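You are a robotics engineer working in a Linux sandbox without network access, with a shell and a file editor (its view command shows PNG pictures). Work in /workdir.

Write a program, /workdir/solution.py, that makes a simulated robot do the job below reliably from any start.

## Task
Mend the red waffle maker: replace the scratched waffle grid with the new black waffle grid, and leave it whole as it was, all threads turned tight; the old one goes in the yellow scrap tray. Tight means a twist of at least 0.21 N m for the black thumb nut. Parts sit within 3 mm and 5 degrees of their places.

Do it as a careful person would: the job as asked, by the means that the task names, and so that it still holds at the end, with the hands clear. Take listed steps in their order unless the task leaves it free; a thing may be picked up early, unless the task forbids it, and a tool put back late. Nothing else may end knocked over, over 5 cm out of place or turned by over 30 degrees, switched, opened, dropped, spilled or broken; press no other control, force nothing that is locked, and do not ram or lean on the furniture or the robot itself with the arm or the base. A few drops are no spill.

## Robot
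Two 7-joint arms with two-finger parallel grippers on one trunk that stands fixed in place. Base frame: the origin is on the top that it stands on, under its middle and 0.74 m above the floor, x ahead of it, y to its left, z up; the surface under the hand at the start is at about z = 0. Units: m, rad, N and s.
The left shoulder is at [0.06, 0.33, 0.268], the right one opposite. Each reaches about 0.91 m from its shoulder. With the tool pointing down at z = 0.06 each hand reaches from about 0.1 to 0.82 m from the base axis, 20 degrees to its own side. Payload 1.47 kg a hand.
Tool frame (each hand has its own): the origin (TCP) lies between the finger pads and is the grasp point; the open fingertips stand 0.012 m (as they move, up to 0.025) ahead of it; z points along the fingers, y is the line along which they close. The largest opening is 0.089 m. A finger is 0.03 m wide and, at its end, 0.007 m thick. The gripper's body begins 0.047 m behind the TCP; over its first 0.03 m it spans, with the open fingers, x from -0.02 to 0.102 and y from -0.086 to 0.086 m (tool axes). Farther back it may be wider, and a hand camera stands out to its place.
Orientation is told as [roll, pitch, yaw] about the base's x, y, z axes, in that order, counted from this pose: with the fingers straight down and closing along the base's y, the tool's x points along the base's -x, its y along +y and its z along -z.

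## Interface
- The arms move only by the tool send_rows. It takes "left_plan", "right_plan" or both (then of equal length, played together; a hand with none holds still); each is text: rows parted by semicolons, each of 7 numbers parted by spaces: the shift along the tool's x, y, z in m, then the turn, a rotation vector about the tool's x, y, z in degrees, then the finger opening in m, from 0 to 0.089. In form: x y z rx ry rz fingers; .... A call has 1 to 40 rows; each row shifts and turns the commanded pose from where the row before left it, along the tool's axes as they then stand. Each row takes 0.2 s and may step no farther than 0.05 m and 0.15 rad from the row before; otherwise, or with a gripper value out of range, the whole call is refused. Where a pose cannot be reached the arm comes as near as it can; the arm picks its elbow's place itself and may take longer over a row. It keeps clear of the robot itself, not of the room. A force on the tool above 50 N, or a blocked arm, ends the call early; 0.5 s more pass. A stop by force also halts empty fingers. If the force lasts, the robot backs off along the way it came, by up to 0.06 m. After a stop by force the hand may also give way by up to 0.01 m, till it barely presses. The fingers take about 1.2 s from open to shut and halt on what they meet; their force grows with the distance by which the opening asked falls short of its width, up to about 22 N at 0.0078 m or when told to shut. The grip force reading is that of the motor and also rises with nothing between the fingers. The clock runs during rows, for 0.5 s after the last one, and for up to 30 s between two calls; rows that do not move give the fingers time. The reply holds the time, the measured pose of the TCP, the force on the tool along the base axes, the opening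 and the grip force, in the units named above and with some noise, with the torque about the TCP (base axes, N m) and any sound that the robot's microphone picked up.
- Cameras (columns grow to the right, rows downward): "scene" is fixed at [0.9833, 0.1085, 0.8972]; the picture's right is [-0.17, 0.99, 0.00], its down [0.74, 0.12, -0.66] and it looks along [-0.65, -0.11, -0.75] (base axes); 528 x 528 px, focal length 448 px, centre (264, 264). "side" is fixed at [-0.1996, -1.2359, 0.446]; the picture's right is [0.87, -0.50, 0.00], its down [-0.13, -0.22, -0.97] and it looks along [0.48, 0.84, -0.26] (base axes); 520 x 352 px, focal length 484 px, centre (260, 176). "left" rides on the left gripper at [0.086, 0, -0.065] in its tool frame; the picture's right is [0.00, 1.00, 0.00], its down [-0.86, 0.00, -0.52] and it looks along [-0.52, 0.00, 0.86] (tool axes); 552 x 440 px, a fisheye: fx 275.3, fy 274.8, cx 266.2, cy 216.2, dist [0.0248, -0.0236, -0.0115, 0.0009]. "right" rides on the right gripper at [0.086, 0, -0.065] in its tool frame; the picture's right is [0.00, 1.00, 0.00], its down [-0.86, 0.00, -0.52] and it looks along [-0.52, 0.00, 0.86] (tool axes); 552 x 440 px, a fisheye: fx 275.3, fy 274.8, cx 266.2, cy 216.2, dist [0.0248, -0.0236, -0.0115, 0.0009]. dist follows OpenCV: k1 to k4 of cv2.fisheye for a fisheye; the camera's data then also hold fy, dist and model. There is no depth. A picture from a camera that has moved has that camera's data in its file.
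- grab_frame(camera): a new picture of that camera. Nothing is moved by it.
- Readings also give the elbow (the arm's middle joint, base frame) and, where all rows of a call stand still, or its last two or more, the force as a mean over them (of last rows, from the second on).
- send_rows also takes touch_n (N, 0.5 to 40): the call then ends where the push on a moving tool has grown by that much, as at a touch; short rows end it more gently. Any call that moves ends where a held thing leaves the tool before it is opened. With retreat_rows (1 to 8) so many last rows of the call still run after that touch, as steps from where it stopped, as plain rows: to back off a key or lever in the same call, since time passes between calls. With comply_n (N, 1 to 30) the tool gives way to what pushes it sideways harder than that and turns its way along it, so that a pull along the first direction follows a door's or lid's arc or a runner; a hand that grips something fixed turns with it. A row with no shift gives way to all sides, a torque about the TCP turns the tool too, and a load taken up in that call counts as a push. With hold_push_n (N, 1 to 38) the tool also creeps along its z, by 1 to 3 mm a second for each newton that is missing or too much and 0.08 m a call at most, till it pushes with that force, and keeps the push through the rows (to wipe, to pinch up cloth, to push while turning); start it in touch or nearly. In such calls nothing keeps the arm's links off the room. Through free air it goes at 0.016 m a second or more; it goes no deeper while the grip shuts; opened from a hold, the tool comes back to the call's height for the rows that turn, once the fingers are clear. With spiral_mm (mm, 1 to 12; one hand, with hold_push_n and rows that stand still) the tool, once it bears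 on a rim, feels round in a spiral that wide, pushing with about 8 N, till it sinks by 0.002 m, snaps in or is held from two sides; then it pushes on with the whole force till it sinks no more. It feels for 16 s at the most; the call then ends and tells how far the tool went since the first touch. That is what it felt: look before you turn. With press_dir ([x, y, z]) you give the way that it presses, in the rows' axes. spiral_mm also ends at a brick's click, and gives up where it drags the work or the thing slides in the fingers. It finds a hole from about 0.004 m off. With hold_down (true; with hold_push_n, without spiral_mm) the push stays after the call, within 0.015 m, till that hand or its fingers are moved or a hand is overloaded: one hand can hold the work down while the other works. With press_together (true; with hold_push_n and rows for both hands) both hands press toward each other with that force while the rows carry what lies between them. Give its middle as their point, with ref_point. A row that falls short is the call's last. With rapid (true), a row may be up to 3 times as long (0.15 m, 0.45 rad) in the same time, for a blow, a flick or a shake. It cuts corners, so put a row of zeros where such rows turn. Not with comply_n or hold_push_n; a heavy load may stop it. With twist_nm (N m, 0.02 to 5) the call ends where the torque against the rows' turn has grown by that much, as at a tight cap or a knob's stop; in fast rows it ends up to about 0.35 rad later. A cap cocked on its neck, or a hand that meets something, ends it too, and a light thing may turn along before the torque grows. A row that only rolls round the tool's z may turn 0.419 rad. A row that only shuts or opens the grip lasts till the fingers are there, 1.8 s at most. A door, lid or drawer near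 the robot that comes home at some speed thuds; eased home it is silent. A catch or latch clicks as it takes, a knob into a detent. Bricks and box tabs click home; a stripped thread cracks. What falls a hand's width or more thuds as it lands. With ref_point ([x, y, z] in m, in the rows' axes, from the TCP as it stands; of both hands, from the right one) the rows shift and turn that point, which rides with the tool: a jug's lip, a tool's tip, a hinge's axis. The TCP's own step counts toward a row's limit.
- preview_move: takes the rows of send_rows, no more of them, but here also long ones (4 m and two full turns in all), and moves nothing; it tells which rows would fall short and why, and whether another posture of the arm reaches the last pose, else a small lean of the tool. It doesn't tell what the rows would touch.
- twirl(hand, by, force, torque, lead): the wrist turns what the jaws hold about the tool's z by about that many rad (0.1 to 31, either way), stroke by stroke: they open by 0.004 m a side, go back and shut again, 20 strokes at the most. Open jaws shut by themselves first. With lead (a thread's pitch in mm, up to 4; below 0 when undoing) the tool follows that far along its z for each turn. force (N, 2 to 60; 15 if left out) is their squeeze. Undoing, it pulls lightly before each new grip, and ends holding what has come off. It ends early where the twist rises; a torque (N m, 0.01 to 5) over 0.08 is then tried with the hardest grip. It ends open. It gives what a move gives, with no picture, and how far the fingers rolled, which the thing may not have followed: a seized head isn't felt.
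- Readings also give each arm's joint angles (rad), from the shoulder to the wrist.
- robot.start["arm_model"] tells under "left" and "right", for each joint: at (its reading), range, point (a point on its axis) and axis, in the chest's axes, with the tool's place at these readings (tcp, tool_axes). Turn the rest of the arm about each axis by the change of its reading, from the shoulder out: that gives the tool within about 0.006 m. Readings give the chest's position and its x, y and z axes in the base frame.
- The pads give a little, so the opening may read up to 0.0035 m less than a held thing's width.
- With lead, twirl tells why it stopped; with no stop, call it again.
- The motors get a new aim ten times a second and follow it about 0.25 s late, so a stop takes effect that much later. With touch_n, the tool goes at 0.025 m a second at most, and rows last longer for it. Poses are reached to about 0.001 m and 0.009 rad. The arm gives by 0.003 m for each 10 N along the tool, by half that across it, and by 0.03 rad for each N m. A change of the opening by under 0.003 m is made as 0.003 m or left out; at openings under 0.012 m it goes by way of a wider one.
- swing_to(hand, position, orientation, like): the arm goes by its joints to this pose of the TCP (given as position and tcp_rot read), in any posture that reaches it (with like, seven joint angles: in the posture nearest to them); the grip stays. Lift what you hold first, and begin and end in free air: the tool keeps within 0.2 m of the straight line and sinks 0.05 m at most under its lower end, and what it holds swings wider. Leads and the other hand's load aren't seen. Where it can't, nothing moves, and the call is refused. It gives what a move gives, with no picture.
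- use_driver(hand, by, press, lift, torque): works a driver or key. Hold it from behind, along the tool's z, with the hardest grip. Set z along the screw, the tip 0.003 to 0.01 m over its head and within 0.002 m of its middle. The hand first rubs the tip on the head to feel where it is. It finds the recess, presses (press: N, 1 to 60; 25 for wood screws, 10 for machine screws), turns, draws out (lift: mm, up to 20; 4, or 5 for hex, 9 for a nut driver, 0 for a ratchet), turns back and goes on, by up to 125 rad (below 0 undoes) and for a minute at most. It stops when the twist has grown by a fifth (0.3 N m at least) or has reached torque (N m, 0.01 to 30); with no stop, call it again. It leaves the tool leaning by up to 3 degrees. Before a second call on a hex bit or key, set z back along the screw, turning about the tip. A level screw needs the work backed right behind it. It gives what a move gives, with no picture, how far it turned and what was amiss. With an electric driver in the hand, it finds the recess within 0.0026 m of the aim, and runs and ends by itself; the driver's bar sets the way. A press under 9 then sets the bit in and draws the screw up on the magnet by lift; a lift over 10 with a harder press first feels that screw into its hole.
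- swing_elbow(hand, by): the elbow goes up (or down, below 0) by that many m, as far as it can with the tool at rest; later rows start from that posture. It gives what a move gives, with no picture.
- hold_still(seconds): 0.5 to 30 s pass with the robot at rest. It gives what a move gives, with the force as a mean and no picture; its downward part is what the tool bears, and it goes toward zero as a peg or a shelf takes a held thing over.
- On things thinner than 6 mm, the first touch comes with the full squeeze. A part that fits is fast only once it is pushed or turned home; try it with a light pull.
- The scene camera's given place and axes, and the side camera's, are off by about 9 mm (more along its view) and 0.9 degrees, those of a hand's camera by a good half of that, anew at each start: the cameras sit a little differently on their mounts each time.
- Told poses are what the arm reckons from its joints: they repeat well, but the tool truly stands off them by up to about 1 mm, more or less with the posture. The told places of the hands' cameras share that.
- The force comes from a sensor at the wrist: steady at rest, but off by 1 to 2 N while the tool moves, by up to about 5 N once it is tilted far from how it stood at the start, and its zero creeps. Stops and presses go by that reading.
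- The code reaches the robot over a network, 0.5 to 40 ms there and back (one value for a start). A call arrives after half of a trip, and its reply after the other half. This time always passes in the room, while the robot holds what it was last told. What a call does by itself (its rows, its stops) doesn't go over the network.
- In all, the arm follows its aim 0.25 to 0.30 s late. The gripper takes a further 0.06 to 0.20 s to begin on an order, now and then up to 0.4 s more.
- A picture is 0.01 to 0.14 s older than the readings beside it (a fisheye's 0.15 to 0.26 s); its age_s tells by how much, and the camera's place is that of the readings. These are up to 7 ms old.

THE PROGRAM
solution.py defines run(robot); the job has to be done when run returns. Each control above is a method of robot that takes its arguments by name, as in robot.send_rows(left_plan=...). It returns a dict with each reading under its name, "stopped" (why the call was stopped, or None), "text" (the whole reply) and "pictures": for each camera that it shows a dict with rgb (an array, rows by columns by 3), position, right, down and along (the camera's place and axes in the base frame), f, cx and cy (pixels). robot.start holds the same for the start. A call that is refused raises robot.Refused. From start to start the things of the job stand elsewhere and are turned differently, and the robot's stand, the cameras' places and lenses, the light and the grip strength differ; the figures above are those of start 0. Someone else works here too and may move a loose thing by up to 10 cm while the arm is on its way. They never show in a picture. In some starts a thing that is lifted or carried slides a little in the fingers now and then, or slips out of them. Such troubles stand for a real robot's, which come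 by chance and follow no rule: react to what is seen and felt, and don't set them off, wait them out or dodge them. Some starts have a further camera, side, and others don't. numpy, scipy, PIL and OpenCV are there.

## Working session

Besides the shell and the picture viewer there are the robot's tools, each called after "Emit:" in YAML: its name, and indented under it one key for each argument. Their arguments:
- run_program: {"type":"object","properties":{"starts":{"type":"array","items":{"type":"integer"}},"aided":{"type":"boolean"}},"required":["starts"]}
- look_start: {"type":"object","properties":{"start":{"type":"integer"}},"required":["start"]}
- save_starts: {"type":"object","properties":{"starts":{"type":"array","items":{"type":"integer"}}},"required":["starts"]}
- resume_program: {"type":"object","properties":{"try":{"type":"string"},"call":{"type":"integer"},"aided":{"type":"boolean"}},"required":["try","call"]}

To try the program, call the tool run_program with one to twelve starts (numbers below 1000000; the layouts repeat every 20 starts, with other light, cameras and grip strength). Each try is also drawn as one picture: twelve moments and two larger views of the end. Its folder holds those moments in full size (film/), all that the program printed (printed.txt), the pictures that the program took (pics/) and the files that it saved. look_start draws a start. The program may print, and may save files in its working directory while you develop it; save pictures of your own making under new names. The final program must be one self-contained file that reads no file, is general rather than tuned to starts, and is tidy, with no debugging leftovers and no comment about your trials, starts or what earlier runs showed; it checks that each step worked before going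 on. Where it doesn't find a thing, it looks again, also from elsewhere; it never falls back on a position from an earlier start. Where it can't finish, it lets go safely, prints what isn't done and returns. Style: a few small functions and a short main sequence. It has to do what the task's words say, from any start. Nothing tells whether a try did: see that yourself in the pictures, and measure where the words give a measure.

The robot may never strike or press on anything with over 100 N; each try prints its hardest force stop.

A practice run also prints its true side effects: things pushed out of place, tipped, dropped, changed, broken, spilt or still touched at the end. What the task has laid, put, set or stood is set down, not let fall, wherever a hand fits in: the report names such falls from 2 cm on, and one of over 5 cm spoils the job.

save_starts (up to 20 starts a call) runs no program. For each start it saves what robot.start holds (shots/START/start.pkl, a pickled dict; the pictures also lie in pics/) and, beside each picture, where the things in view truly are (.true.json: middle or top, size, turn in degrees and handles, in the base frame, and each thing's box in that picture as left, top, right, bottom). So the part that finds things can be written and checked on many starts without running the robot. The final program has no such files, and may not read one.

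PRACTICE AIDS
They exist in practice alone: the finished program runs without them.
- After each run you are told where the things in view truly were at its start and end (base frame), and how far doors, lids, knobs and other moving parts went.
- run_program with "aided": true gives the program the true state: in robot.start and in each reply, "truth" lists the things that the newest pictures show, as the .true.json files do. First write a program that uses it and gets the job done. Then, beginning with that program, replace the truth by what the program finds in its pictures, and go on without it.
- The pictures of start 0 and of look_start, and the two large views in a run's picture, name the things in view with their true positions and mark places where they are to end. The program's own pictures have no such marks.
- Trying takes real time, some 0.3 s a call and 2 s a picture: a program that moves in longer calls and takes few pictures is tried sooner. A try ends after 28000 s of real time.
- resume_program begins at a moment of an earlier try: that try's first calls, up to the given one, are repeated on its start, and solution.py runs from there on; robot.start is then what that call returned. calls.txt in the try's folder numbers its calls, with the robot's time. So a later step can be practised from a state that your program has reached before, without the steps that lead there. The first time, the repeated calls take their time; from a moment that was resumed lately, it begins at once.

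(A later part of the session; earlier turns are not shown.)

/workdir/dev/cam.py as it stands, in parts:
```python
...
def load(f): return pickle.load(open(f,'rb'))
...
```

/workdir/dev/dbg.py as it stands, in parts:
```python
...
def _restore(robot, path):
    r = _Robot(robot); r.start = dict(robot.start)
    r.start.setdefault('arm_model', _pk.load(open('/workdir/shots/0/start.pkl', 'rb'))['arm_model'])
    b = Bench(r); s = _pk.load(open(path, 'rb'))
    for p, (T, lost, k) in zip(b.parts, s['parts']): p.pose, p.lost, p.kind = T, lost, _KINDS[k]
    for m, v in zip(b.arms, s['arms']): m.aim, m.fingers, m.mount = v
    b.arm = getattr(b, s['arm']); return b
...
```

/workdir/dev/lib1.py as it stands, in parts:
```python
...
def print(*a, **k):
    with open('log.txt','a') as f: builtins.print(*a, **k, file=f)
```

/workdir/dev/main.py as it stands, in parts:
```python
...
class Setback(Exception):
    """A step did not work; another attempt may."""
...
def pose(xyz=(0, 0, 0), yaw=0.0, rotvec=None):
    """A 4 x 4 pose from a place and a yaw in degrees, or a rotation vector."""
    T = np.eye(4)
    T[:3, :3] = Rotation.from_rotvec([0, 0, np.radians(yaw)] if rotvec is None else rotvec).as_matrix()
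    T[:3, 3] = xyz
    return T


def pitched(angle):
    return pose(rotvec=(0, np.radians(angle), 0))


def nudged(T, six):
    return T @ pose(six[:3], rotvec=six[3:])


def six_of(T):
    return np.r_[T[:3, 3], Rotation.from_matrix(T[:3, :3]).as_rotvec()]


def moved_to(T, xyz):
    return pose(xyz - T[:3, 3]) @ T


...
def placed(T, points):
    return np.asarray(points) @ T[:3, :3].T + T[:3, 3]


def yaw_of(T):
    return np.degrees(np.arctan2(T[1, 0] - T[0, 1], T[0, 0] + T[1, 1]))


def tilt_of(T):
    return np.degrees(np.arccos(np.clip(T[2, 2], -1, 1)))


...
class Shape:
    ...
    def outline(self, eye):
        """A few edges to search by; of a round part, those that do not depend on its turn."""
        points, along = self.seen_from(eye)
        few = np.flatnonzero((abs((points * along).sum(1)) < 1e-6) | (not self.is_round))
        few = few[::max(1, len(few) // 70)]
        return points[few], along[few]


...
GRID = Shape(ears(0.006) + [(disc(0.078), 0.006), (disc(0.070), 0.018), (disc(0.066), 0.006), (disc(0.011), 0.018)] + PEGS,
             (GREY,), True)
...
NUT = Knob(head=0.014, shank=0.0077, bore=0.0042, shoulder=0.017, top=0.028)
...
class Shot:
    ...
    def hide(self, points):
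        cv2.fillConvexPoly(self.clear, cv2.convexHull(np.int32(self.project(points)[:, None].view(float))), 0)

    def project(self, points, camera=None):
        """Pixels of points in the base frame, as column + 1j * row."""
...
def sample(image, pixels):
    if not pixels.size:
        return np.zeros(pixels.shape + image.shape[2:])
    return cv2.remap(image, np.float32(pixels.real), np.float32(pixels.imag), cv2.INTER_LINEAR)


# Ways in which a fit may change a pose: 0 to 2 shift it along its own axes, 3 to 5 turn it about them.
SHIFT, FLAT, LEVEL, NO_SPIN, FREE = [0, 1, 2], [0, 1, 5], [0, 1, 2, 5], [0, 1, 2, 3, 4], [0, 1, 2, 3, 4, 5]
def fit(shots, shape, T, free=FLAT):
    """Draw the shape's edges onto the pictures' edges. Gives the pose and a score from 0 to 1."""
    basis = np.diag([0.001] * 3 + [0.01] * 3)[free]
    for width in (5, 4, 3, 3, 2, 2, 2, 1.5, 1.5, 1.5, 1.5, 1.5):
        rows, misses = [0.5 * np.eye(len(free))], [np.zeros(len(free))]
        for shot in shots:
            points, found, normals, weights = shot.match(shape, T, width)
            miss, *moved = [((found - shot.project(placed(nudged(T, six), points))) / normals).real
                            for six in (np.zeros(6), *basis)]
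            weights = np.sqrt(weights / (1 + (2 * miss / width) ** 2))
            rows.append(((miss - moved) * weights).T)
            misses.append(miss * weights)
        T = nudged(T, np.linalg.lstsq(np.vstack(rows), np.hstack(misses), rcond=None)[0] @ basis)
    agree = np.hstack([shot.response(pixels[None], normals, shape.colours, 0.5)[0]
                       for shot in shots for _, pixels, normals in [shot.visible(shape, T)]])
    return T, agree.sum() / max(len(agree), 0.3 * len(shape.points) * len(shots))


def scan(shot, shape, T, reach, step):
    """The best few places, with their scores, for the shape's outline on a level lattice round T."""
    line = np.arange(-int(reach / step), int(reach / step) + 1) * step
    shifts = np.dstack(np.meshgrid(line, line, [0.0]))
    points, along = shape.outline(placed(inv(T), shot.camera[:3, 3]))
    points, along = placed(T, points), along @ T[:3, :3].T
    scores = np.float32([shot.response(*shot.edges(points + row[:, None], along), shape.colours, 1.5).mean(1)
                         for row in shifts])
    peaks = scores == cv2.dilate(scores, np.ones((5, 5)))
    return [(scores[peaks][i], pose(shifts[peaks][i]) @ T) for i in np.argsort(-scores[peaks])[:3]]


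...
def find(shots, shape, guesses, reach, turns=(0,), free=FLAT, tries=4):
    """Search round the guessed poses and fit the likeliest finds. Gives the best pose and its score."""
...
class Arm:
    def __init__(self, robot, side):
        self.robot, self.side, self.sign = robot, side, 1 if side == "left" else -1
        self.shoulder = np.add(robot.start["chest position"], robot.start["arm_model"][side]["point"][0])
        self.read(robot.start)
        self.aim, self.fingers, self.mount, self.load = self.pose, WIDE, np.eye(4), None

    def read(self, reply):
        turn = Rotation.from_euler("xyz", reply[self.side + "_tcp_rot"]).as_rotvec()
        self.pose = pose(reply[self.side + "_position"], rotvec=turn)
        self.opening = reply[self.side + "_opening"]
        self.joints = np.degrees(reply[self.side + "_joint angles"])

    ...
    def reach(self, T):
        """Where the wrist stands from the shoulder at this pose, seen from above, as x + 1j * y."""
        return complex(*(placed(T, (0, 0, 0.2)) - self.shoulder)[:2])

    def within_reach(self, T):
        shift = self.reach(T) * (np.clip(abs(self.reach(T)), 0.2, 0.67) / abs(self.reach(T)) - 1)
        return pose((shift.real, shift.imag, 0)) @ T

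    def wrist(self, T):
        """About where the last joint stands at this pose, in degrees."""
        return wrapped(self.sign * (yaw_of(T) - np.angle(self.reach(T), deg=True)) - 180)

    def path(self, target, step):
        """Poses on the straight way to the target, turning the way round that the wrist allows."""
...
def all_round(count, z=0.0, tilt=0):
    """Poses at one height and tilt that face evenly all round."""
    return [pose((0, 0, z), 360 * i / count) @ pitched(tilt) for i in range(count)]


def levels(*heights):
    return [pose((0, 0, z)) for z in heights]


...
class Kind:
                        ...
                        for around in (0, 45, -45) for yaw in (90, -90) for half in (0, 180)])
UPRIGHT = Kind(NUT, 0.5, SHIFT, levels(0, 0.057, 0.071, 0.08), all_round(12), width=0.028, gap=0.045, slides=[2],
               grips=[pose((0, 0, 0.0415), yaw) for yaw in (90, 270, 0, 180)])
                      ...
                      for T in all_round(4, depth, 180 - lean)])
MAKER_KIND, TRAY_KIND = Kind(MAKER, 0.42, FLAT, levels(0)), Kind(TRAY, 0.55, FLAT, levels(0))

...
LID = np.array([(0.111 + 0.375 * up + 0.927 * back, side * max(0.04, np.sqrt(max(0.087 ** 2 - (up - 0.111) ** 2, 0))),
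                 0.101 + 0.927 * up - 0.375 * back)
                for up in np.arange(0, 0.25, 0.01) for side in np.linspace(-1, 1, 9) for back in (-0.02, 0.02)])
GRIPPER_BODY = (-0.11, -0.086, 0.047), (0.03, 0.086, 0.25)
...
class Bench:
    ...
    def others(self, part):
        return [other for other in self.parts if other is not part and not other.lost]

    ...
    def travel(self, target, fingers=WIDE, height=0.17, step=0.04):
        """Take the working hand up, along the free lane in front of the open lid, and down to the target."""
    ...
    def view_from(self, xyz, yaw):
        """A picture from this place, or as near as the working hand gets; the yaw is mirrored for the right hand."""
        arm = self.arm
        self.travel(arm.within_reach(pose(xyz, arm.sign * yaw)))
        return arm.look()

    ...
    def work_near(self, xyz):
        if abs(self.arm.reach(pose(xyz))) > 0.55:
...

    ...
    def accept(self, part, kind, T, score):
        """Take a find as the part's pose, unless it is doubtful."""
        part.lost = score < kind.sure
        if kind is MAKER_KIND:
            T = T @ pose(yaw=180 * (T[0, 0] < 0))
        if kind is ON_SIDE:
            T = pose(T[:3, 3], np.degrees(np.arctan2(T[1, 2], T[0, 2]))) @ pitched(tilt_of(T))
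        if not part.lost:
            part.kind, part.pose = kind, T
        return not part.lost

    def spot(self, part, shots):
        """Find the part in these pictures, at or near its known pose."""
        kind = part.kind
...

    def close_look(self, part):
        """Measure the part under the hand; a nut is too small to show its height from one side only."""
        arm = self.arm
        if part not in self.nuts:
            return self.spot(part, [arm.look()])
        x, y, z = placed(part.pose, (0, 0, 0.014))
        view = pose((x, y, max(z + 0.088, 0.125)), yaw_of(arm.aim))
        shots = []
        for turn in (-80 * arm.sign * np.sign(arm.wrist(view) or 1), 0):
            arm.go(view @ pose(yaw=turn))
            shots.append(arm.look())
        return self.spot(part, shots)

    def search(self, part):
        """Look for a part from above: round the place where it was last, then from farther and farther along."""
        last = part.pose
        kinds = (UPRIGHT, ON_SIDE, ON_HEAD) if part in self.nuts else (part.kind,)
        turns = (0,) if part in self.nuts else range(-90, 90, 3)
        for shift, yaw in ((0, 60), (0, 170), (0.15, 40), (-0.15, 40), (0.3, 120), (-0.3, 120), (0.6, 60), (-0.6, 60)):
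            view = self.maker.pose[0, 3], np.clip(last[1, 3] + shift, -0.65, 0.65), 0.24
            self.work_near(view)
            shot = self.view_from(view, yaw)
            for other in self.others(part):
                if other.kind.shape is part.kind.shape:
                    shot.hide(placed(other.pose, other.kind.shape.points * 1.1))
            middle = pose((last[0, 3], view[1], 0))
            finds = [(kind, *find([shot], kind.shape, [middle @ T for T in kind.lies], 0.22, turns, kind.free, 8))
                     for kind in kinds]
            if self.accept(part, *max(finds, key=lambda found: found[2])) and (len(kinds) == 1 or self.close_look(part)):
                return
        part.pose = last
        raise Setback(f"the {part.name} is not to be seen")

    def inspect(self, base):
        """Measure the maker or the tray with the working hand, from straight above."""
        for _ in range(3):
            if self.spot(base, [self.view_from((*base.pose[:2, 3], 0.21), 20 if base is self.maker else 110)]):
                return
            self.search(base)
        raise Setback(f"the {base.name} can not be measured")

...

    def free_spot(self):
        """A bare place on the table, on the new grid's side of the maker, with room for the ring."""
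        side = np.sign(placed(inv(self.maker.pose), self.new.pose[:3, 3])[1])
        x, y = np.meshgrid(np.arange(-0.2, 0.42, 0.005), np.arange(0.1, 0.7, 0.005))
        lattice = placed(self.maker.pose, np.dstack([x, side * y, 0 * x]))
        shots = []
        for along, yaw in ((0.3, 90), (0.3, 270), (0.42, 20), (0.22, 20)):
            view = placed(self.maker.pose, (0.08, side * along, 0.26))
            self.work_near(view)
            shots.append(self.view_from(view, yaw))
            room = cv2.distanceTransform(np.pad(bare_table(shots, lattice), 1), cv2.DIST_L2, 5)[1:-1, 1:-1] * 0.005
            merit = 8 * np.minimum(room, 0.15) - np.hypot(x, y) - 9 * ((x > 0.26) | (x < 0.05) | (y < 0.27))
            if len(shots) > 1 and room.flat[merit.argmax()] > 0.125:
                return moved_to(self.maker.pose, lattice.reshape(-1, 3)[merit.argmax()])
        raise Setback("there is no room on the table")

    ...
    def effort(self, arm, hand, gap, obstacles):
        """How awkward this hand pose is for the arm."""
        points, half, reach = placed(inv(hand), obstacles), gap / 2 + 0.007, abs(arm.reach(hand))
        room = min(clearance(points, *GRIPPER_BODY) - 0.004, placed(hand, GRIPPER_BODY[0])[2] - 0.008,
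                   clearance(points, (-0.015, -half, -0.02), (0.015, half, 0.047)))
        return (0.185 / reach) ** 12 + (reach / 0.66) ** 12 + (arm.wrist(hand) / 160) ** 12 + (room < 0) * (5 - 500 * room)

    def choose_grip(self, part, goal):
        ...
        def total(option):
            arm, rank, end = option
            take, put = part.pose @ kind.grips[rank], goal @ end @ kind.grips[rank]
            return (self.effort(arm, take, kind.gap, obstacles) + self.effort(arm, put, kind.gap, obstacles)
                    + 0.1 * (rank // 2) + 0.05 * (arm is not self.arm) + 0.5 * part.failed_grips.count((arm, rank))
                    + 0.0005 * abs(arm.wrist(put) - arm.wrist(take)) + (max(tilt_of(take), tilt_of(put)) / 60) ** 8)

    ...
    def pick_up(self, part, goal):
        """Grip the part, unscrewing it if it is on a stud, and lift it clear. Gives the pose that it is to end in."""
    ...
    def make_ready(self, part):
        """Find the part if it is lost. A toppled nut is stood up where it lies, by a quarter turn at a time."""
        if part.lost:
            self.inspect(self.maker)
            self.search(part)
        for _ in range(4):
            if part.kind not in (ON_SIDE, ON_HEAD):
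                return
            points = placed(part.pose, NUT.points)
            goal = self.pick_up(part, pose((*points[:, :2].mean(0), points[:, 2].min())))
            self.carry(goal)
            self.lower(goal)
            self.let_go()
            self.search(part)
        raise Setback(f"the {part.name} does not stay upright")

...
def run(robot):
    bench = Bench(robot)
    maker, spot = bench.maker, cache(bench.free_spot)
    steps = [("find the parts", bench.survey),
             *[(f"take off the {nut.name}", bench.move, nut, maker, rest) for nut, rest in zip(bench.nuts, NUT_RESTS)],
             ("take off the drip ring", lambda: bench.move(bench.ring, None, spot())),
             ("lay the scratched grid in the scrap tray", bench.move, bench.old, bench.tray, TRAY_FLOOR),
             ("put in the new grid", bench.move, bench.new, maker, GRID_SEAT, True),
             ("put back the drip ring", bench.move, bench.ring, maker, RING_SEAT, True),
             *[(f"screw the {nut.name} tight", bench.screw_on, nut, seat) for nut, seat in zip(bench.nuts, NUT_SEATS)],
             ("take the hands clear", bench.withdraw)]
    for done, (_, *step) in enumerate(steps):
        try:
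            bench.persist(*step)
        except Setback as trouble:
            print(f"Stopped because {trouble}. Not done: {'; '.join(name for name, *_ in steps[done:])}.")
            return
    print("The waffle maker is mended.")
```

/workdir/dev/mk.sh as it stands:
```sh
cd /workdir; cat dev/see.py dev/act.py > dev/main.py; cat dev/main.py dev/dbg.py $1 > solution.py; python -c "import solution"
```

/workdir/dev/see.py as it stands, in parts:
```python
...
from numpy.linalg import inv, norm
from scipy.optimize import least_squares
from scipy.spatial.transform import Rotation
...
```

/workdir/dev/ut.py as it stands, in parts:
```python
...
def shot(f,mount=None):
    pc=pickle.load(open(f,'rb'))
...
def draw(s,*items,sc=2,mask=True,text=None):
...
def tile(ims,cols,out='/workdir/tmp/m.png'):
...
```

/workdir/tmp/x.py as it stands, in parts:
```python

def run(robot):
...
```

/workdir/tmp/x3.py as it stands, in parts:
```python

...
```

View /workdir/tmp/m.png

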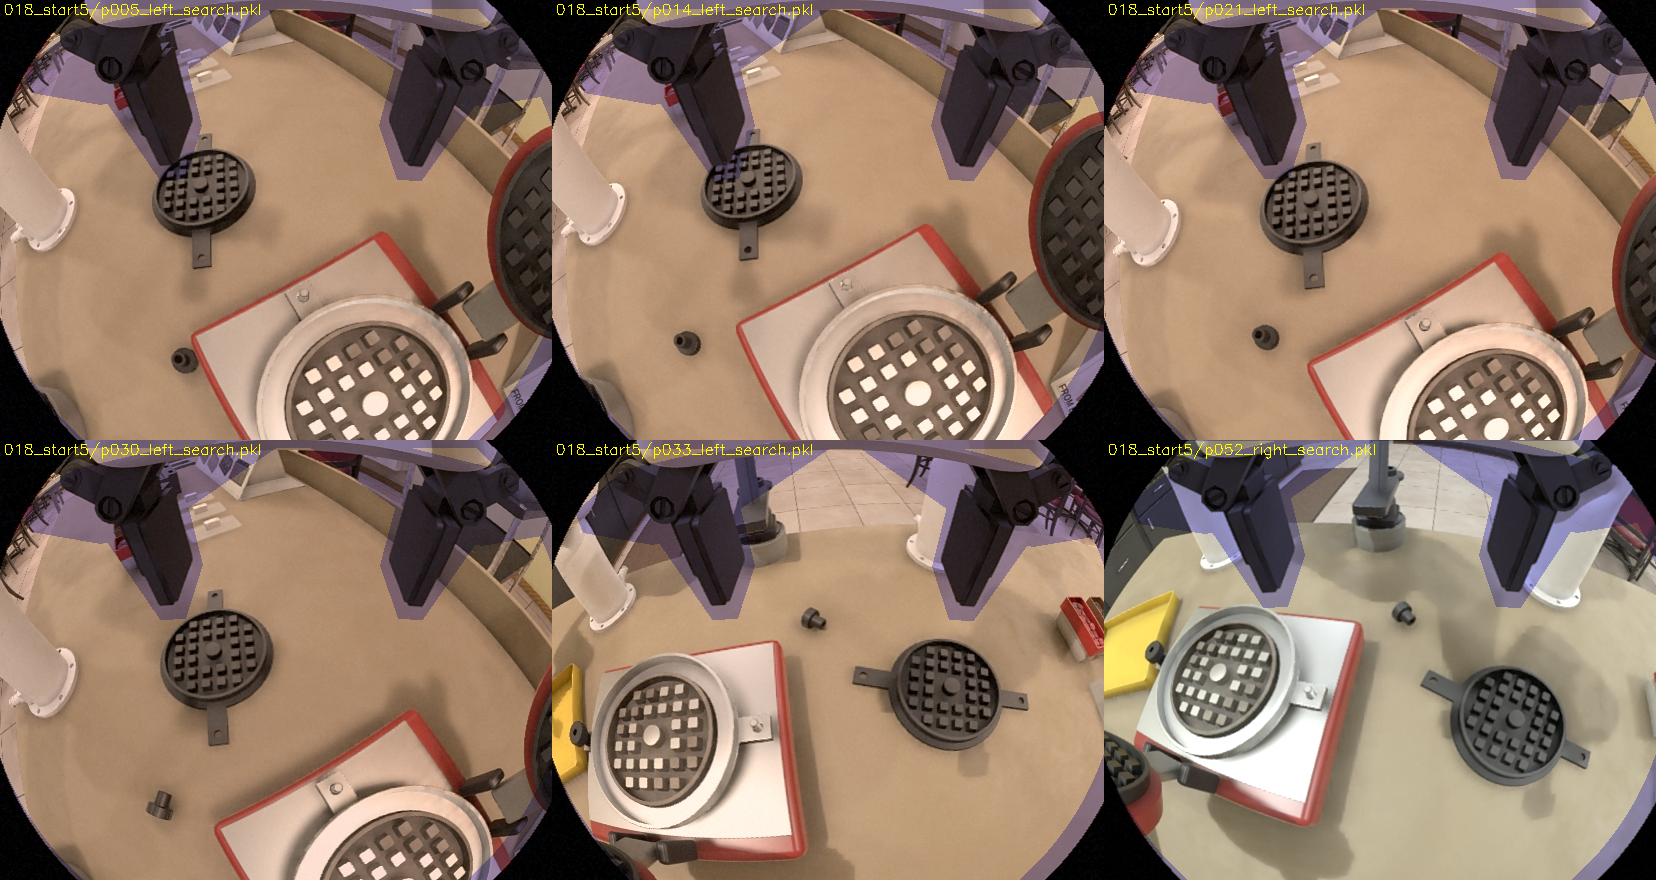

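```bash
cd /workdir && cp dev/act.py dev/act_v2.py && cp dev/see.py dev/see_v2.py && python - <<'E'
import re
s=open('dev/see.py').read()
s=s.replace('''def six_of(T):''','''def displaced(T, six):
    """Like nudged, but along and about the base's axes."""
    return moved_to(pose(rotvec=six[3:]) @ T, T[:3, 3] + six[:3])


def six_of(T):''')
s=s.replace("0 to 2 shift it along its own axes","0 to 2 shift it along the base's axes")
s=s.replace("shot.project(placed(nudged(T, six), points)))","shot.project(placed(displaced(T, six), points)))")
s=s.replace("T = nudged(T, np.linalg.lstsq","T = displaced(T, np.linalg.lstsq")
open('dev/see.py','w').write(s)
import pickle
m=pickle.load(open('shots/0/start.pkl','rb'))['arm_model']['left']
for k,v in m.items(): print(k,v)
E
cat > tmp/v.py <<'E'
import sys; sys.path.insert(0,'dev')
from ut import *
import main as M
maker=pose((0.365,-0.1,0)); st=pickle.load(open('runs/018_start5/state_20.pkl','rb'))
P=[p[0] for p in st['parts']]
ims=[]
for i in (5,14,21,24,30,33,36,37,40,43,46,52):
    s=shot(glob.glob('runs/018_start5/p%03d*'%i)[0])
    for T,sh in ((P[2],GRID),(P[3],GRID),(P[6],NUT)): s.hide(placed(T,sh.points*1.1))
    s.hide(placed(maker,M.LID))
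    mid=pose((0.22,s.hand[1,3],0))
    out=[]
    for name,lies in (('up',M.levels(0,.057,.071,.08)),('side',[T for z in (0,.057) for T in M.all_round(12,z+.014,90)+M.all_round(12,z+.0072,70)]),('head',M.all_round(1,.028,180)+M.all_round(1,.085,180))):
        t=time.time(); T,sc=find([s],NUT,[mid@U for U in lies],.22,(0,),FLAT,8); out.append((NUT,T))
        print(i,name,T[:3,3]*1000,'%.0f %.2f %.1fs'%(tilt_of(T),sc,time.time()-t),end=' | ')
    print(); ims.append(draw(s,*out,sc=1))
tile(ims[4:10],3)
E
python tmp/v.py
```

```text
at [1.45421, -0.68801, -0.82606, 2.11988, -0.4866, 1.53432, -2.36527]
range [[-3.05433, 3.05433], [-2.02458, 2.05949], [-3.05433, 3.05433], [-0.05236, 3.15905], [-3.05433, 3.05433], [-1.65806, 3.10669], [-3.05433, 3.05433]]
point [[0.06, 0.33, 0.0], [0.06, 0.33, 0.0], [0.0383, 0.5148, 0.2264], [0.0799, 0.492, 0.249], [0.3514, 0.2764, 0.3051], [0.3514, 0.2764, 0.3051], [0.4057, 0.2232, 0.2082]]
axis [[0.0, 0.0, -1.0], [0.9932, 0.1164, 0.0], [0.0739, -0.6307, -0.7725], [0.6071, 0.643, -0.4669], [-0.7135, 0.6997, 0.036], [0.7002, 0.7139, 0.0005], [-0.0006, -0.0001, 1.0]]
slides [False, False, False, False, False, False, False]
tcp [0.4058, 0.2232, 0.0584]
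tool_axes [[-1.0, -0.0007, -0.0006], [-0.0007, 1.0, 0.0001], [0.0006, 0.0001, -1.0]]
5 up [233.77  17.56   0.  ] 0 0.53 0.4s | 5 side [419.24  12.48   7.2 ] 70 0.53 3.8s | 5 head [228.2   21.43  28.  ] 180 0.76 0.2s | 
14 up [187.88  44.97   0.  ] 0 0.53 0.4s | 14 side [168.32  59.26   7.2 ] 70 0.53 3.7s | 14 head [180.98  49.91  28.  ] 180 0.73 0.2s | 
21 up [220.24  80.15   0.  ] 0 0.54 0.4s | 21 side [257.65 -42.73  14.  ] 90 0.57 3.7s | 21 head [214.15  85.78  28.  ] 180 0.68 0.2s | 
24 up [225.24  83.27   0.  ] 0 0.49 0.4s | 24 side [195.69  86.73   7.2 ] 70 0.59 3.5s | 24 head [212.39  85.59  28.  ] 180 0.72 0.2s | 
30 up [237.64  61.83  71.  ] 0 0.38 0.3s | 30 side [434.96 -98.02  64.2 ] 70 0.42 3.6s | 30 head [223.48  65.08  85.  ] 180 0.34 0.2s | 
33 up [271.48  76.31  71.  ] 0 0.39 0.3s | 33 side [232.85  74.21  64.2 ] 70 0.46 3.4s | 33 head [248.54  75.07  85.  ] 180 0.42 0.2s | 
36 up [314.36 392.17  80.  ] 0 0.24 0.4s | 36 side [125.69 367.93   7.2 ] 70 0.33 4.0s | 36 head [ 97.98 367.3   28.  ] 180 0.35 0.2s | 
37 up [228.14  19.65  71.  ] 0 0.35 0.4s | 37 side [ 412.38 -149.32   64.2 ] 70 0.46 4.2s | 37 head [196.68  73.08  28.  ] 180 0.24 0.2s | 
40 up [287.44 498.42  80.  ] 0 0.27 0.4s | 40 side [356.85 525.9   14.  ] 90 0.45 3.8s | 40 head [274.96 517.18  85.  ] 180 0.34 0.2s | 
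43 up [ 378.26 -314.2     0.  ] 0 0.29 0.4s | 43 side [ 432.2  -110.33   64.2 ] 70 0.49 3.8s | 43 head [101.33 -32.14  85.  ] 180 0.33 0.2s | 
46 up [331.84 529.11  71.  ] 0 0.43 0.4s | 46 side [359.25 836.63  64.2 ] 70 0.51 4.0s | 46 head [337.85 544.19  28.  ] 180 0.46 0.2s | 
52 up [274.    86.14  71.  ] 0 0.40 0.3s | 52 side [300.1   57.96  64.2 ] 70 0.55 3.6s | 52 head [203.34  79.76  28.  ] 180 0.42 0.2s | 
```

```bash
cd /workdir && cat > tmp/v.py <<'E'
import sys; sys.path.insert(0,'dev')
from ut import *
import main as M
ims=[]
for i in (30,33,52):
    s=shot(glob.glob('runs/018_start5/p%03d*'%i)[0])
    res=[]
    for lie in M.all_round(24,.014,90)+M.all_round(24,.0072,70):
        U=pose((.204,.078,0))@lie; U=moved_to(U,U[:3,3]-np.r_[U[:2,2]*.014,0])
        T,sc=find([s],NUT,[U],.008,(0,),FLAT,1); res.append((sc,T,scan(s,NUT,T,0,1)[0][0]))
    res.sort(key=lambda r:-r[0])
    for sc,T,c in res[:3]: print(i,T[:3,3]*1000,yaw_of(T),tilt_of(T),sc,c)
    T=res[0][1]; p=s.project(placed(T,(0,0,.014)))
    im=draw(s,(NUT,T),sc=8)[::-1,::-1]; x,y=int(p.real*8),int(p.imag*8)
    ims.append(im[y-200:y+200,x-200:x+200])
tile(ims,3)
E
python tmp/v.py
```

```text
30 [213.67  89.4   14.  ] -133.3047943893027 89.99999999999999 0.5896605505848683 0.33981383
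30 [213.58  89.46  14.  ] -132.86267762603774 89.99999999999999 0.5885488807852849 0.3391672
30 [213.54  89.49  14.  ] -132.66315601790197 89.99999999999999 0.5882282822115091 0.33911976
33 [212.3   89.11  14.  ] -133.9187394474509 89.99999999999999 0.6397695452851271 0.42422614
33 [211.88  89.37  14.  ] -132.0376969684144 89.99999999999999 0.6389863745751643 0.4240745
33 [211.57  89.6   14.  ] -130.43607921986336 89.99999999999999 0.6276614504126447 0.41942888
52 [212.95  89.13  14.  ] -133.26833078741487 89.99999999999999 0.678393385053325 0.43479255
52 [212.62  89.34  14.  ] -131.72936799410158 89.99999999999999 0.6752459546277693 0.43491945
52 [212.23  89.55  14.  ] -130.26505468305314 89.99999999999999 0.6648190959632607 0.4315048
```

View /workdir/tmp/m.png

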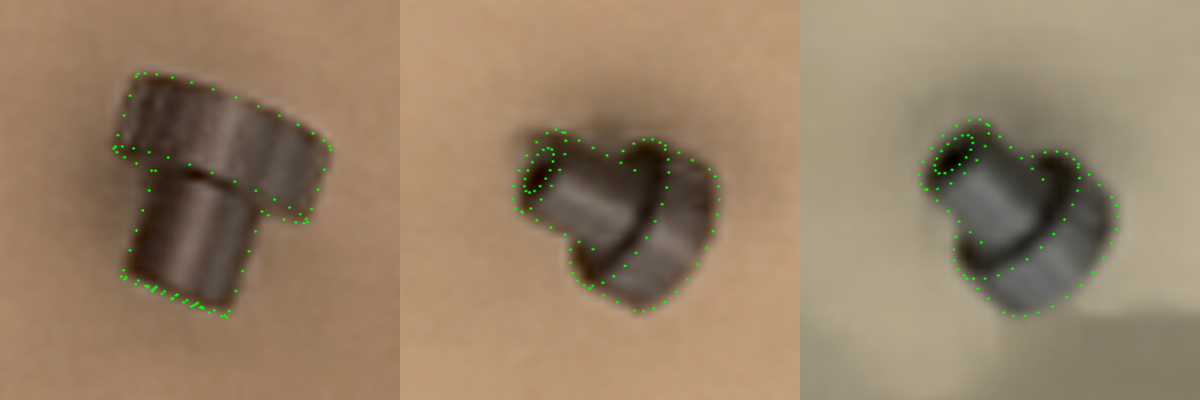

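```bash
cd /workdir && python - <<'E'
s=open('dev/see.py').read()
s=s.replace('''def scan(shot, shape, T, reach, step):
    """The best few places, with their scores, for the shape's outline on a level lattice round T."""
    line = np.arange(-int(reach / step), int(reach / step) + 1) * step
    shifts = np.dstack(np.meshgrid(line, line, [0.0]))
''','''def level_lattice(reach, step):
    line = np.arange(-int(reach / step), int(reach / step) + 1) * step
    return np.dstack(np.meshgrid(line, line, [0.0]))


def dark_spots(shot, middle, reach):
    """The places at the middle's height that show something small and much darker than its surroundings."""
    places = level_lattice(reach, 0.003) + middle
    pixels = shot.project(places)
    light = np.log(sample(np.float32(shot.picture["rgb"]).max(2), pixels) + 1)
    dark = cv2.morphologyEx(light, cv2.MORPH_BLACKHAT, np.ones((17, 17)))
    dark = cv2.GaussianBlur(cv2.erode(dark * sample(shot.clear, pixels), np.ones((3, 3))), (0, 0), 3)
    return places[(dark == cv2.dilate(dark, np.ones((11, 11)))) & (dark > 0.25)]


def scan(shot, shape, T, reach, step):
    """The best few places, with their scores, for the shape's outline on a level lattice round T."""
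    shifts = level_lattice(reach, step)
''')
open('dev/see.py','w').write(s)
E
sh dev/mk.sh
cat > tmp/v.py <<'E'
import sys; sys.path.insert(0,'dev')
from ut import *
import main as M
maker=pose((0.365,-0.1,0)); st=pickle.load(open('runs/018_start5/state_20.pkl','rb'))
P=[p[0] for p in st['parts']]
ims=[]
C=pose((0,0,-.014))
for i in (5,14,21,24,30,33,36,37,40,43,46,52):
    s=shot(glob.glob('runs/018_start5/p%03d*'%i)[0])
    for T,sh in ((P[2],GRID),(P[3],GRID)): s.hide(placed(T,sh.outline((0,0,1))[0]*1.1))
    s.hide(placed(maker,M.LID))
    out=[]; t=time.time()
    for z in (.014,.071):
      for xyz in dark_spots(s,(0.22,s.hand[1,3],z),.22):
        print(i,xyz*1000,end=' ')
        for name,lies in (('up',M.all_round(1)),('side',M.all_round(12,0,90)+M.all_round(12,-.002,70)),('head',M.all_round(1,0,180))):
            T,sc=find([s],NUT,[pose(xyz)@U@C for U in lies],.008,(0,),FLAT); out.append((NUT,T))
            print(name,'%.0f %.2f'%(tilt_of(T),sc),end=' | ')
        print()
    print('%.1fs'%(time.time()-t))
E
python tmp/v.py
```

```text
5 [232.   20.3  14. ] up 0 0.53 | side 70 0.39 | head 180 0.76 | 
5 [295.  122.3  14. ] up 0 0.33 | side 70 0.26 | head 180 0.27 | 
5 [247.    8.3  71. ] up 0 0.39 | side 70 0.30 | head 180 0.38 | 
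5 [298.   89.3  71. ] up 0 0.25 | side 70 0.31 | head 180 0.19 | 
0.3s
14 [184.   48.1  14. ] up 0 0.53 | side 70 0.53 | head 180 0.73 | 
14 [295.  120.1  14. ] up 0 0.42 | side 70 0.40 | head 180 0.20 | 
14 [211.   27.1  71. ] up 0 0.41 | side 70 0.40 | head 180 0.47 | 
0.3s
21 [217.  83.  14.] up 0 0.57 | side 70 0.40 | head 180 0.68 | 
21 [295. 128.  14.] up 0 0.34 | side 70 0.27 | head 180 0.24 | 
21 [238.  65.  71.] up 0 0.45 | side 70 0.39 | head 180 0.46 | 
21 [298.  98.  71.] up 0 0.25 | side 70 0.34 | head 180 0.20 | 
0.3s
24 [376.  -22.4  14. ] up 0 0.14 | side 90 0.36 | head 180 0.13 | 
24 [313.   43.6  14. ] up 0 0.11 | side 90 0.42 | head 180 0.20 | 
24 [349.   43.6  14. ] up 0 0.05 | side 90 0.41 | head 180 0.11 | 
24 [394.   43.6  14. ] up 0 0.09 | side 90 0.46 | head 180 0.12 | 
24 [217.   85.6  14. ] up 0 0.49 | side 70 0.58 | head 180 0.72 | 
24 [304.  130.6  14. ] up 0 0.29 | side 70 0.23 | head 180 0.14 | 
24 [16.  -1.4 71. ] up 0 0.05 | side 70 0.20 | head 180 0.08 | 
24 [61.   4.6 71. ] up 0 0.05 | side 90 0.19 | head 180 0.08 | 
24 [370.   43.6  71. ] up 0 -0.02 | side 90 0.29 | head 180 0.07 | 
24 [412.   43.6  71. ] up 0 0.04 | side 90 0.30 | head 180 0.14 | 
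24 [265.   76.6  71. ] up 0 0.28 | side 70 0.41 | head 180 0.49 | 
24 [334.  112.6  71. ] up 0 0.23 | side 70 0.33 | head 180 0.13 | 
0.9s
30 [346.   -9.8  14. ] up 0 0.06 | side 90 0.57 | head 180 0.07 | 
30 [439.   47.2  14. ] up 0 0.12 | side 90 0.38 | head 180 0.16 | 
30 [205.   74.2  14. ] up 0 0.28 | side 90 0.36 | head 180 0.24 | 
30 [298.  128.2  14. ] up 0 0.34 | side 70 0.33 | head 180 0.23 | 
30 [  1.  287.2  14. ] up 0 0.10 | side 70 0.35 | head 180 0.06 | 
30 [229.   62.2  71. ] up 0 0.31 | side 70 0.29 | head 180 0.34 | 
30 [301.  104.2  71. ] up 0 0.21 | side 90 0.31 | head 180 0.17 | 
30 [  1.  305.2  71. ] up 0 0.20 | side 90 0.30 | head 180 0.17 | 
0.6s
33 [379.  -27.4  14. ] up 0 0.24 | side 90 0.28 | head 180 0.11 | 
33 [430.   41.6  14. ] up 0 0.21 | side 90 0.41 | head 180 0.17 | 
33 [310.   44.6  14. ] up 0 0.13 | side 90 0.38 | head 180 0.16 | 
33 [205.   74.6  14. ] up 0 0.23 | side 90 0.64 | head 180 0.40 | 
33 [301.  128.6  14. ] up 0 0.32 | side 70 0.26 | head 180 0.20 | 
33 [16.   2.6 71. ] up 0 0.15 | side 70 0.21 | head 180 0.08 | 
33 [61.  11.6 71. ] up 0 0.17 | side 70 0.19 | head 180 0.04 | 
33 [439.   47.6  71. ] up 0 0.19 | side 90 0.38 | head 180 0.09 | 
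33 [253.   74.6  71. ] up 0 0.30 | side 70 0.46 | head 180 0.41 | 
33 [331.  119.6  71. ] up 0 0.21 | side 70 0.34 | head 180 0.14 | 
0.8s
36 [358.   43.8  14. ] up 0 0.15 | side 70 0.36 | head 180 0.04 | 
36 [298.  133.8  14. ] up 0 0.30 | side 90 0.44 | head 180 0.26 | 
36 [370.  322.8  14. ] up 0 0.40 | side 90 0.30 | head 180 0.35 | 
36 [349.   67.8  71. ] up 0 0.14 | side 70 0.38 | head 180 0.07 | 
36 [298.  142.8  71. ] up 0 0.12 | side 90 0.37 | head 180 0.18 | 
36 [355.  295.8  71. ] up 0 0.10 | side 90 0.44 | head 180 0.33 | 
36 [298.  430.8  71. ] up 0 0.14 | side 70 0.16 | head 180 0.08 | 
0.6s
37 [ 382.  -228.7   14. ] up 0 0.19 | side 90 0.39 | head 180 0.18 | 
37 [241.    2.3  14. ] up 0 0.22 | side 90 0.30 | head 180 0.22 | 
37 [202.   74.3  14. ] up 0 0.28 | side 90 0.47 | head 180 0.24 | 
37 [295.  116.3  14. ] up 0 0.40 | side 90 0.22 | head 180 0.26 | 
37 [ 367.  -210.7   71. ] up 0 0.62 | side 90 0.31 | head 180 0.38 | 
37 [223.   35.3  71. ] up 0 0.29 | side 70 0.33 | head 180 0.23 | 
0.5s
40 [373.  326.5  14. ] up 0 0.32 | side 90 0.37 | head 180 0.22 | 
40 [292.  494.5  14. ] up 0 0.21 | side 70 0.22 | head 180 0.16 | 
40 [223.  560.5  14. ] up 0 0.05 | side 70 0.20 | head 180 0.08 | 
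40 [268.  596.5  14. ] up 0 0.11 | side 90 0.28 | head 180 0.05 | 
40 [301.  605.5  14. ] up 0 0.03 | side 70 0.18 | head 180 0.08 | 
40 [355.  605.5  14. ] up 0 0.06 | side 90 0.19 | head 180 0.13 | 
40 [379.  323.5  71. ] up 0 0.20 | side 90 0.41 | head 180 0.19 | 
40 [316.  458.5  71. ] up 0 0.07 | side 70 0.23 | head 180 0.13 | 
40 [367.  533.5  71. ] up 0 0.05 | side 70 0.30 | head 180 0.13 | 
40 [292.  536.5  71. ] up 0 0.11 | side 70 0.32 | head 180 0.17 | 
40 [331.  566.5  71. ] up 0 0.13 | side 70 0.25 | head 180 0.10 | 
40 [262.  605.5  71. ] up 0 0.10 | side 70 0.31 | head 180 0.09 | 
40 [331.  605.5  71. ] up 0 0.24 | side 70 0.26 | head 180 0.18 | 
1.0s
43 [ 439.  -393.6   14. ] up 0 -0.03 | side 70 0.44 | head 180 0.02 | 
43 [ 352.  -228.6   14. ] up 0 0.21 | side 90 0.39 | head 180 0.29 | 
43 [ 22.  -39.6  14. ] up 0 0.16 | side 90 0.26 | head 180 0.19 | 
43 [  1.  -36.6  14. ] up 0 0.10 | side 90 0.47 | head 180 0.11 | 
43 [ 439.  -348.6   71. ] up 0 0.02 | side 70 0.44 | head 180 0.04 | 
43 [ 361.  -213.6   71. ] up 0 0.66 | side 90 0.34 | head 180 0.39 | 
43 [ 97.  -57.6  71. ] up 0 0.18 | side 90 0.36 | head 180 0.19 | 
0.6s
46 [370.  530.2  14. ] up 0 0.18 | side 90 0.41 | head 180 0.11 | 
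46 [304.  578.2  14. ] up 0 0.15 | side 70 0.26 | head 180 0.09 | 
46 [421.  578.2  14. ] up 0 0.10 | side 90 0.21 | head 180 0.08 | 
46 [241.  617.2  14. ] up 0 0.15 | side 70 0.45 | head 180 0.15 | 
46 [241.  647.2  14. ] up 0 0.22 | side 70 0.52 | head 180 0.20 | 
46 [406.  668.2  14. ] up 0 0.15 | side 70 0.25 | head 180 0.10 | 
46 [313.  680.2  14. ] up 0 0.31 | side 70 0.33 | head 180 0.13 | 
46 [244.  755.2  14. ] up 0 0.28 | side 70 0.44 | head 180 0.24 | 
46 [274.  758.2  14. ] up 0 0.18 | side 70 0.24 | head 180 0.05 | 
46 [280.  806.2  14. ] up 0 0.17 | side 70 0.16 | head 180 0.06 | 
46 [439.  836.2  14. ] up 0 0.21 | side 90 0.26 | head 180 0.22 | 
46 [265.  869.2  14. ] up 0 0.09 | side 90 0.35 | head 180 0.26 | 
46 [397.  869.2  14. ] up 0 0.12 | side 70 0.44 | head 180 0.29 | 
46 [310.  578.2  71. ] up 0 0.15 | side 70 0.24 | head 180 0.17 | 
46 [400.  578.2  71. ] up 0 0.16 | side 90 0.21 | head 180 0.15 | 
46 [256.  614.2  71. ] up 0 0.07 | side 70 0.55 | head 180 0.25 | 
46 [307.  659.2  71. ] up 0 0.15 | side 70 0.47 | head 180 0.06 | 
46 [262.  719.2  71. ] up 0 0.19 | side 70 0.51 | head 180 0.22 | 
46 [280.  770.2  71. ] up 0 0.15 | side 90 0.54 | head 180 0.14 | 
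46 [388.  773.2  71. ] up 0 0.15 | side 90 0.33 | head 180 0.17 | 
46 [277.  815.2  71. ] up 0 0.02 | side 70 0.40 | head 180 0.23 | 
46 [382.  821.2  71. ] up 0 0.05 | side 70 0.38 | head 180 0.20 | 
46 [421.  845.2  71. ] up 0 0.12 | side 70 0.40 | head 180 0.28 | 
46 [379.  869.2  71. ] up 0 -0.05 | side 70 0.51 | head 180 0.02 | 
1.9s
52 [370.  -33.5  14. ] up 0 0.34 | side 70 0.26 | head 180 0.01 | 
52 [46.  20.5 14. ] up 0 0.14 | side 70 0.21 | head 180 0.10 | 
52 [310.   41.5  14. ] up 0 0.08 | side 70 0.44 | head 180 0.12 | 
52 [346.   41.5  14. ] up 0 0.10 | side 70 0.43 | head 180 0.10 | 
52 [397.   41.5  14. ] up 0 0.11 | side 70 0.44 | head 180 0.12 | 
52 [205.   74.5  14. ] up 0 0.31 | side 90 0.68 | head 180 0.42 | 
52 [301.  131.5  14. ] up 0 0.23 | side 70 0.30 | head 180 0.21 | 
52 [ 19.  -18.5  71. ] up 0 0.20 | side 90 0.40 | head 180 0.10 | 
52 [61.  11.5 71. ] up 0 0.09 | side 70 0.22 | head 180 0.17 | 
52 [118.   35.5  71. ] up 0 0.22 | side 90 0.33 | head 180 0.19 | 
52 [367.   53.5  71. ] up 0 0.12 | side 70 0.31 | head 180 0.14 | 
52 [253.   80.5  71. ] up 0 0.28 | side 70 0.44 | head 180 0.37 | 
52 [331.  125.5  71. ] up 0 0.20 | side 70 0.43 | head 180 0.14 | 
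1.0s
```

```bash
cd /workdir && python - <<'E'
s=open('dev/see.py').read()
a=s.index('def dark_spots'); b=s.index('def scan(')
s=s[:a]+'''def dark_spots(shot, middle, reach):
    """The places at the middle's height that show something of a nut's size, much darker than most of what is round it."""
    places = level_lattice(reach, 0.003) + middle
    pixels = shot.project(places)
    light = np.log(sample(np.float32(shot.picture["rgb"]).max(2), pixels) + 1)
    circle = abs(norm(level_lattice(0.031, 0.003), axis=2) - 0.027) < 0.0015
    dark = percentile_filter(light, 20, footprint=circle) - percentile_filter(light, 80, size=5)
    dark = cv2.GaussianBlur(dark * sample(shot.clear, pixels), (0, 0), 1)
    return places[(dark == cv2.dilate(dark, np.ones((11, 11)))) & (dark > THR)]


'''+s[b:]
s=s.replace("from scipy.optimize","from scipy.ndimage import percentile_filter\nfrom scipy.optimize").replace("THR","0.25")
open('dev/see.py','w').write(s)
E
sh dev/mk.sh
sed -i 's/M.all_round(12,0,90)+M.all_round(12,-.002,70)/M.all_round(18,0,90)+M.all_round(18,-.002,70)/; s/(0,),FLAT)/(0,),FLAT,8)/; s/C=pose((0,0,-.014))/C=pose((0,0,-.014))/' tmp/v.py; python tmp/v.py
```

```text
5 [229.   20.3  14. ] up 0 0.53 | side 70 0.42 | head 180 0.76 | 
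5 [292.  119.3  14. ] up 0 0.32 | side 70 0.37 | head 180 0.27 | 
5 [247.    8.3  71. ] up 0 0.39 | side 70 0.31 | head 180 0.38 | 
0.4s
14 [187.   48.1  14. ] up 0 0.56 | side 70 0.53 | head 180 0.73 | 
14 [292.  117.1  14. ] up 0 0.42 | side 70 0.42 | head 180 0.26 | 
14 [211.   27.1  71. ] up 0 0.41 | side 70 0.42 | head 180 0.47 | 
0.4s
21 [217.  83.  14.] up 0 0.57 | side 70 0.42 | head 180 0.68 | 
21 [238.  65.  71.] up 0 0.45 | side 70 0.39 | head 180 0.46 | 
0.3s
24 [217.   85.6  14. ] up 0 0.49 | side 70 0.58 | head 180 0.72 | 
24 [301.  124.6  14. ] up 0 0.32 | side 90 0.29 | head 180 0.14 | 
24 [61.   7.6 71. ] up 0 0.09 | side 90 0.20 | head 180 0.03 | 
24 [265.   76.6  71. ] up 0 0.28 | side 70 0.44 | head 180 0.49 | 
24 [331.  106.6  71. ] up 0 0.23 | side 90 0.32 | head 180 0.11 | 
0.7s
30 [346.   -9.8  14. ] up 0 0.06 | side 90 0.59 | head 180 0.07 | 
30 [205.   77.2  14. ] up 0 0.29 | side 70 0.37 | head 180 0.23 | 
30 [295.  122.2  14. ] up 0 0.33 | side 70 0.35 | head 180 0.23 | 
30 [229.   62.2  71. ] up 0 0.31 | side 70 0.29 | head 180 0.34 | 
0.5s
33 [205.   71.6  14. ] up 0 0.21 | side 90 0.64 | head 180 0.24 | 
33 [298.  122.6  14. ] up 0 0.33 | side 90 0.26 | head 180 0.20 | 
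33 [61.   5.6 71. ] up 0 0.17 | side 90 0.20 | head 180 0.04 | 
33 [253.   74.6  71. ] up 0 0.30 | side 70 0.46 | head 180 0.41 | 
33 [328.  113.6  71. ] up 0 0.21 | side 70 0.33 | head 180 0.15 | 
0.7s
36 [295.  127.8  14. ] up 0 0.30 | side 90 0.44 | head 180 0.26 | 
36 [370.  325.8  14. ] up 0 0.40 | side 90 0.39 | head 180 0.34 | 
36 [358.  298.8  71. ] up 0 0.26 | side 90 0.44 | head 180 0.33 | 
0.5s
37 [ 376.  -225.7   14. ] up 0 0.20 | side 90 0.38 | head 180 0.17 | 
37 [202.   74.3  14. ] up 0 0.28 | side 90 0.54 | head 180 0.24 | 
37 [220.   38.3  71. ] up 0 0.27 | side 90 0.34 | head 180 0.23 | 
0.5s
40 [373.  329.5  14. ] up 0 0.33 | side 90 0.37 | head 180 0.24 | 
40 [382.  326.5  71. ] up 0 0.20 | side 90 0.35 | head 180 0.20 | 
0.3s
43 [   1.  -291.6   71. ] up 0 0.13 | side 70 0.42 | head 180 0.06 | 
43 [ 355.  -222.6   71. ] up 0 0.66 | side 70 0.32 | head 180 0.38 | 
0.3s
46 [421.  845.2  71. ] up 0 0.12 | side 70 0.41 | head 180 0.28 | 
0.2s
52 [208.   74.5  14. ] up 0 0.33 | side 90 0.68 | head 180 0.41 | 
52 [301.  122.5  14. ] up 0 0.23 | side 70 0.29 | head 180 0.21 | 
52 [61.  11.5 71. ] up 0 0.09 | side 70 0.22 | head 180 0.17 | 
52 [256.   83.5  71. ] up 0 0.37 | side 70 0.44 | head 180 0.37 | 
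0.6s
```

```bash
cd /workdir && python - <<'E'
s=open('dev/act.py').read()
def rep(a,b):
    global s
    assert s.count(a)==1,(s.count(a),a); s=s.replace(a,b)
def between(a,b,new):
    global s
    i=s.index(a); j=s.index(b,i); s=s[:i]+new+s[j:]
between('UPRIGHT = Kind','MAKER_KIND, TRAY_KIND =','''NUT_MIDDLE = pose((0, 0, 0.014))
UPRIGHT = Kind(NUT, 0.5, SHIFT, all_round(1), all_round(12), width=0.028, gap=0.045, slides=[2],
               grips=[pose((0, 0, 0.0415), yaw) for yaw in (90, 270, 0, 180)])
ON_SIDE = Kind(NUT, 0.5, FREE, all_round(18, 0, 90) + all_round(18, -0.002, 70), all_round(12),
               width=0.028, gap=0.04, slides=FREE,
               grips=[pose((0, 0, 0.0225)) @ pitched(-lean) @ pose((0, 0, 0.0185), 180) for lean in (45, 58, 70)])
ON_HEAD = Kind(NUT, 0.5, SHIFT, all_round(1, 0, 180), [T @ spin for T in all_round(8, 0.0245, 115) for spin in all_round(6)],
               width=0.0154, gap=0.026, slides=FREE,
               grips=[T @ pose((0.003, 0, 0.0245)) for lean in (25, 0) for T in all_round(6, 0.01, 180 - lean)])
''')
rep('''        if kind is ON_SIDE:
            T = pose(T[:3, 3], np.degrees(np.arctan2(T[1, 2], T[0, 2]))) @ pitched(tilt_of(T))
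''','')
rep('''        x, y, z = placed(part.pose, (0, 0, 0.014))
''','''        x, y, z = (part.pose @ NUT_MIDDLE)[:3, 3]
''')
between('    def search(self, part):','    def inspect(','''    def sight_nut(self, nut, shot, middle):
        """Look closely at what is most like a nut, however it lies, of all that a hand can safely get at."""
        lid = placed(self.maker.pose, LID)
        spots = [xyz for z in (0.014, 0.071, 0.089) for xyz in dark_spots(shot, placed(middle, (0, 0, z)), 0.22)
                 if xyz[0] > 0.12 and 0.11 < norm((lid - xyz)[:, :2], axis=1).min() < 0.42]
        finds = [(kind, *find([shot], NUT, [pose(xyz) @ T @ inv(NUT_MIDDLE) for T in kind.lies], 0.008, tries=24))
                 for xyz in spots for kind in (UPRIGHT, ON_SIDE, ON_HEAD)]
        if finds and self.accept(nut, *max(finds, key=lambda found: found[2])):
            self.travel(self.arm.within_reach(moved_to(self.arm.aim, (*nut.pose[:2, 3], 0.2))))
            self.close_look(nut)

    def search(self, part):
        """Look for a part from above: round the place where it was last, then from farther and farther along."""
        last, kind, part.lost = part.pose, part.kind, True
        for shift, yaw in ((0, 60), (0, 170), (0.15, 40), (-0.15, 40), (0.3, 120), (-0.3, 120), (0.6, 60), (-0.6, 60)):
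            view = self.maker.pose[0, 3], np.clip(last[1, 3] + shift, -0.65, 0.65), 0.24
            self.work_near(view)
            shot = self.view_from(view, yaw)
            for other in self.others(part):
                if kind.shape in (GRID, NUT) and other.kind.shape in (GRID, NUT):
                    shot.hide(placed(other.pose, other.kind.shape.outline(np.ones(3))[0] * 1.1))
            middle = pose((last[0, 3], view[1], 0))
            if part in self.nuts:
                self.sight_nut(part, shot, middle)
            else:
                self.accept(part, kind, *find([shot], kind.shape, [middle @ T for T in kind.lies], 0.22,
                                              range(-90, 90, 3), kind.free, 8))
            if not part.lost:
                return
            part.pose = last
        raise Setback(f"the {part.name} is not to be seen")

''')
rep('''    def free_spot(self):
        """A bare place on the table, on the new grid's side of the maker, with room for the ring."""
        side = np.sign(placed(inv(self.maker.pose), self.new.pose[:3, 3])[1])
''','''    def free_spot(self, radius):
        """A bare place on the table, beside the maker and away from the tray."""
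        side = -np.sign(placed(inv(self.maker.pose), self.tray.pose[:3, 3])[1])
''')
rep("room.flat[merit.argmax()] > 0.125","room.flat[merit.argmax()] > radius")
rep("None, spot()))","None, spot(0.125)))")
rep('''        return (0.185 / reach) ** 12 + (reach / 0.66) ** 12 + (arm.wrist(hand) / 160) ** 12 + (room < 0) * (5 - 500 * room)
''','''        limits = 0.185 / reach, reach / 0.66, arm.wrist(hand) / 160, 0.1 / max(arm.reach(hand).real, 0.01), tilt_of(hand) / 65
        return np.sum(np.power(limits, 12)) + (room < 0) * (5 - 500 * room)
''')
rep(" + (max(tilt_of(take), tilt_of(put)) / 60) ** 8)",")")
rep('''A toppled nut is stood up where it lies, by a quarter turn at a time.''','''A toppled nut is stood up on the bare table, by a quarter turn at a time.''')
rep('''            points = placed(part.pose, NUT.points)
            goal = self.pick_up(part, pose((*points[:, :2].mean(0), points[:, 2].min())))
''','''            goal = self.pick_up(part, self.free_spot(0.07))
''')
open('dev/act.py','w').write(s)
E
cp tmp/x3.py tmp/x.py; echo "STATE='/workdir/runs/017_start5/state_116.pkl'; SEED=0; N=4" >> tmp/x.py; sh dev/mk.sh tmp/x.py
cd dev; python - <<'E'
from main import *
for g in ON_SIDE.grips:
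    for t in (70,90):
        H=pose((0,0,.014))@pitched(t)@inv(NUT_MIDDLE)@g; print('side',t,round(tilt_of(H)),placed(H,GRIPPER_BODY[0])[2].round(3),'put',round(tilt_of(g)),placed(g,GRIPPER_BODY[0])[2].round(3))
for g in ON_HEAD.grips[::6]:
    H=pose((0,0,.014))@pitched(180)@inv(NUT_MIDDLE)@g; P=min((e@g for e in ON_HEAD.ends),key=tilt_of); print('head',round(tilt_of(H)),placed(H,GRIPPER_BODY[0])[2].round(3),'put',round(tilt_of(P)),placed(P,GRIPPER_BODY[0])[2].round(3), placed(P,(.015,0,-.024))[2])
E
```

```text
side 70 25 0.03 put 45 0.147
side 90 45 -0.017 put 45 0.147
side 70 12 0.058 put 58 0.15
side 90 32 0.011 put 58 0.15
side 70 0 0.082 put 70 0.148
side 90 20 0.038 put 70 0.148
head 25 0.038 put 40 0.144 0.009086662629794788
head 0 0.089 put 65 -0.065 0.028641896596793212
```

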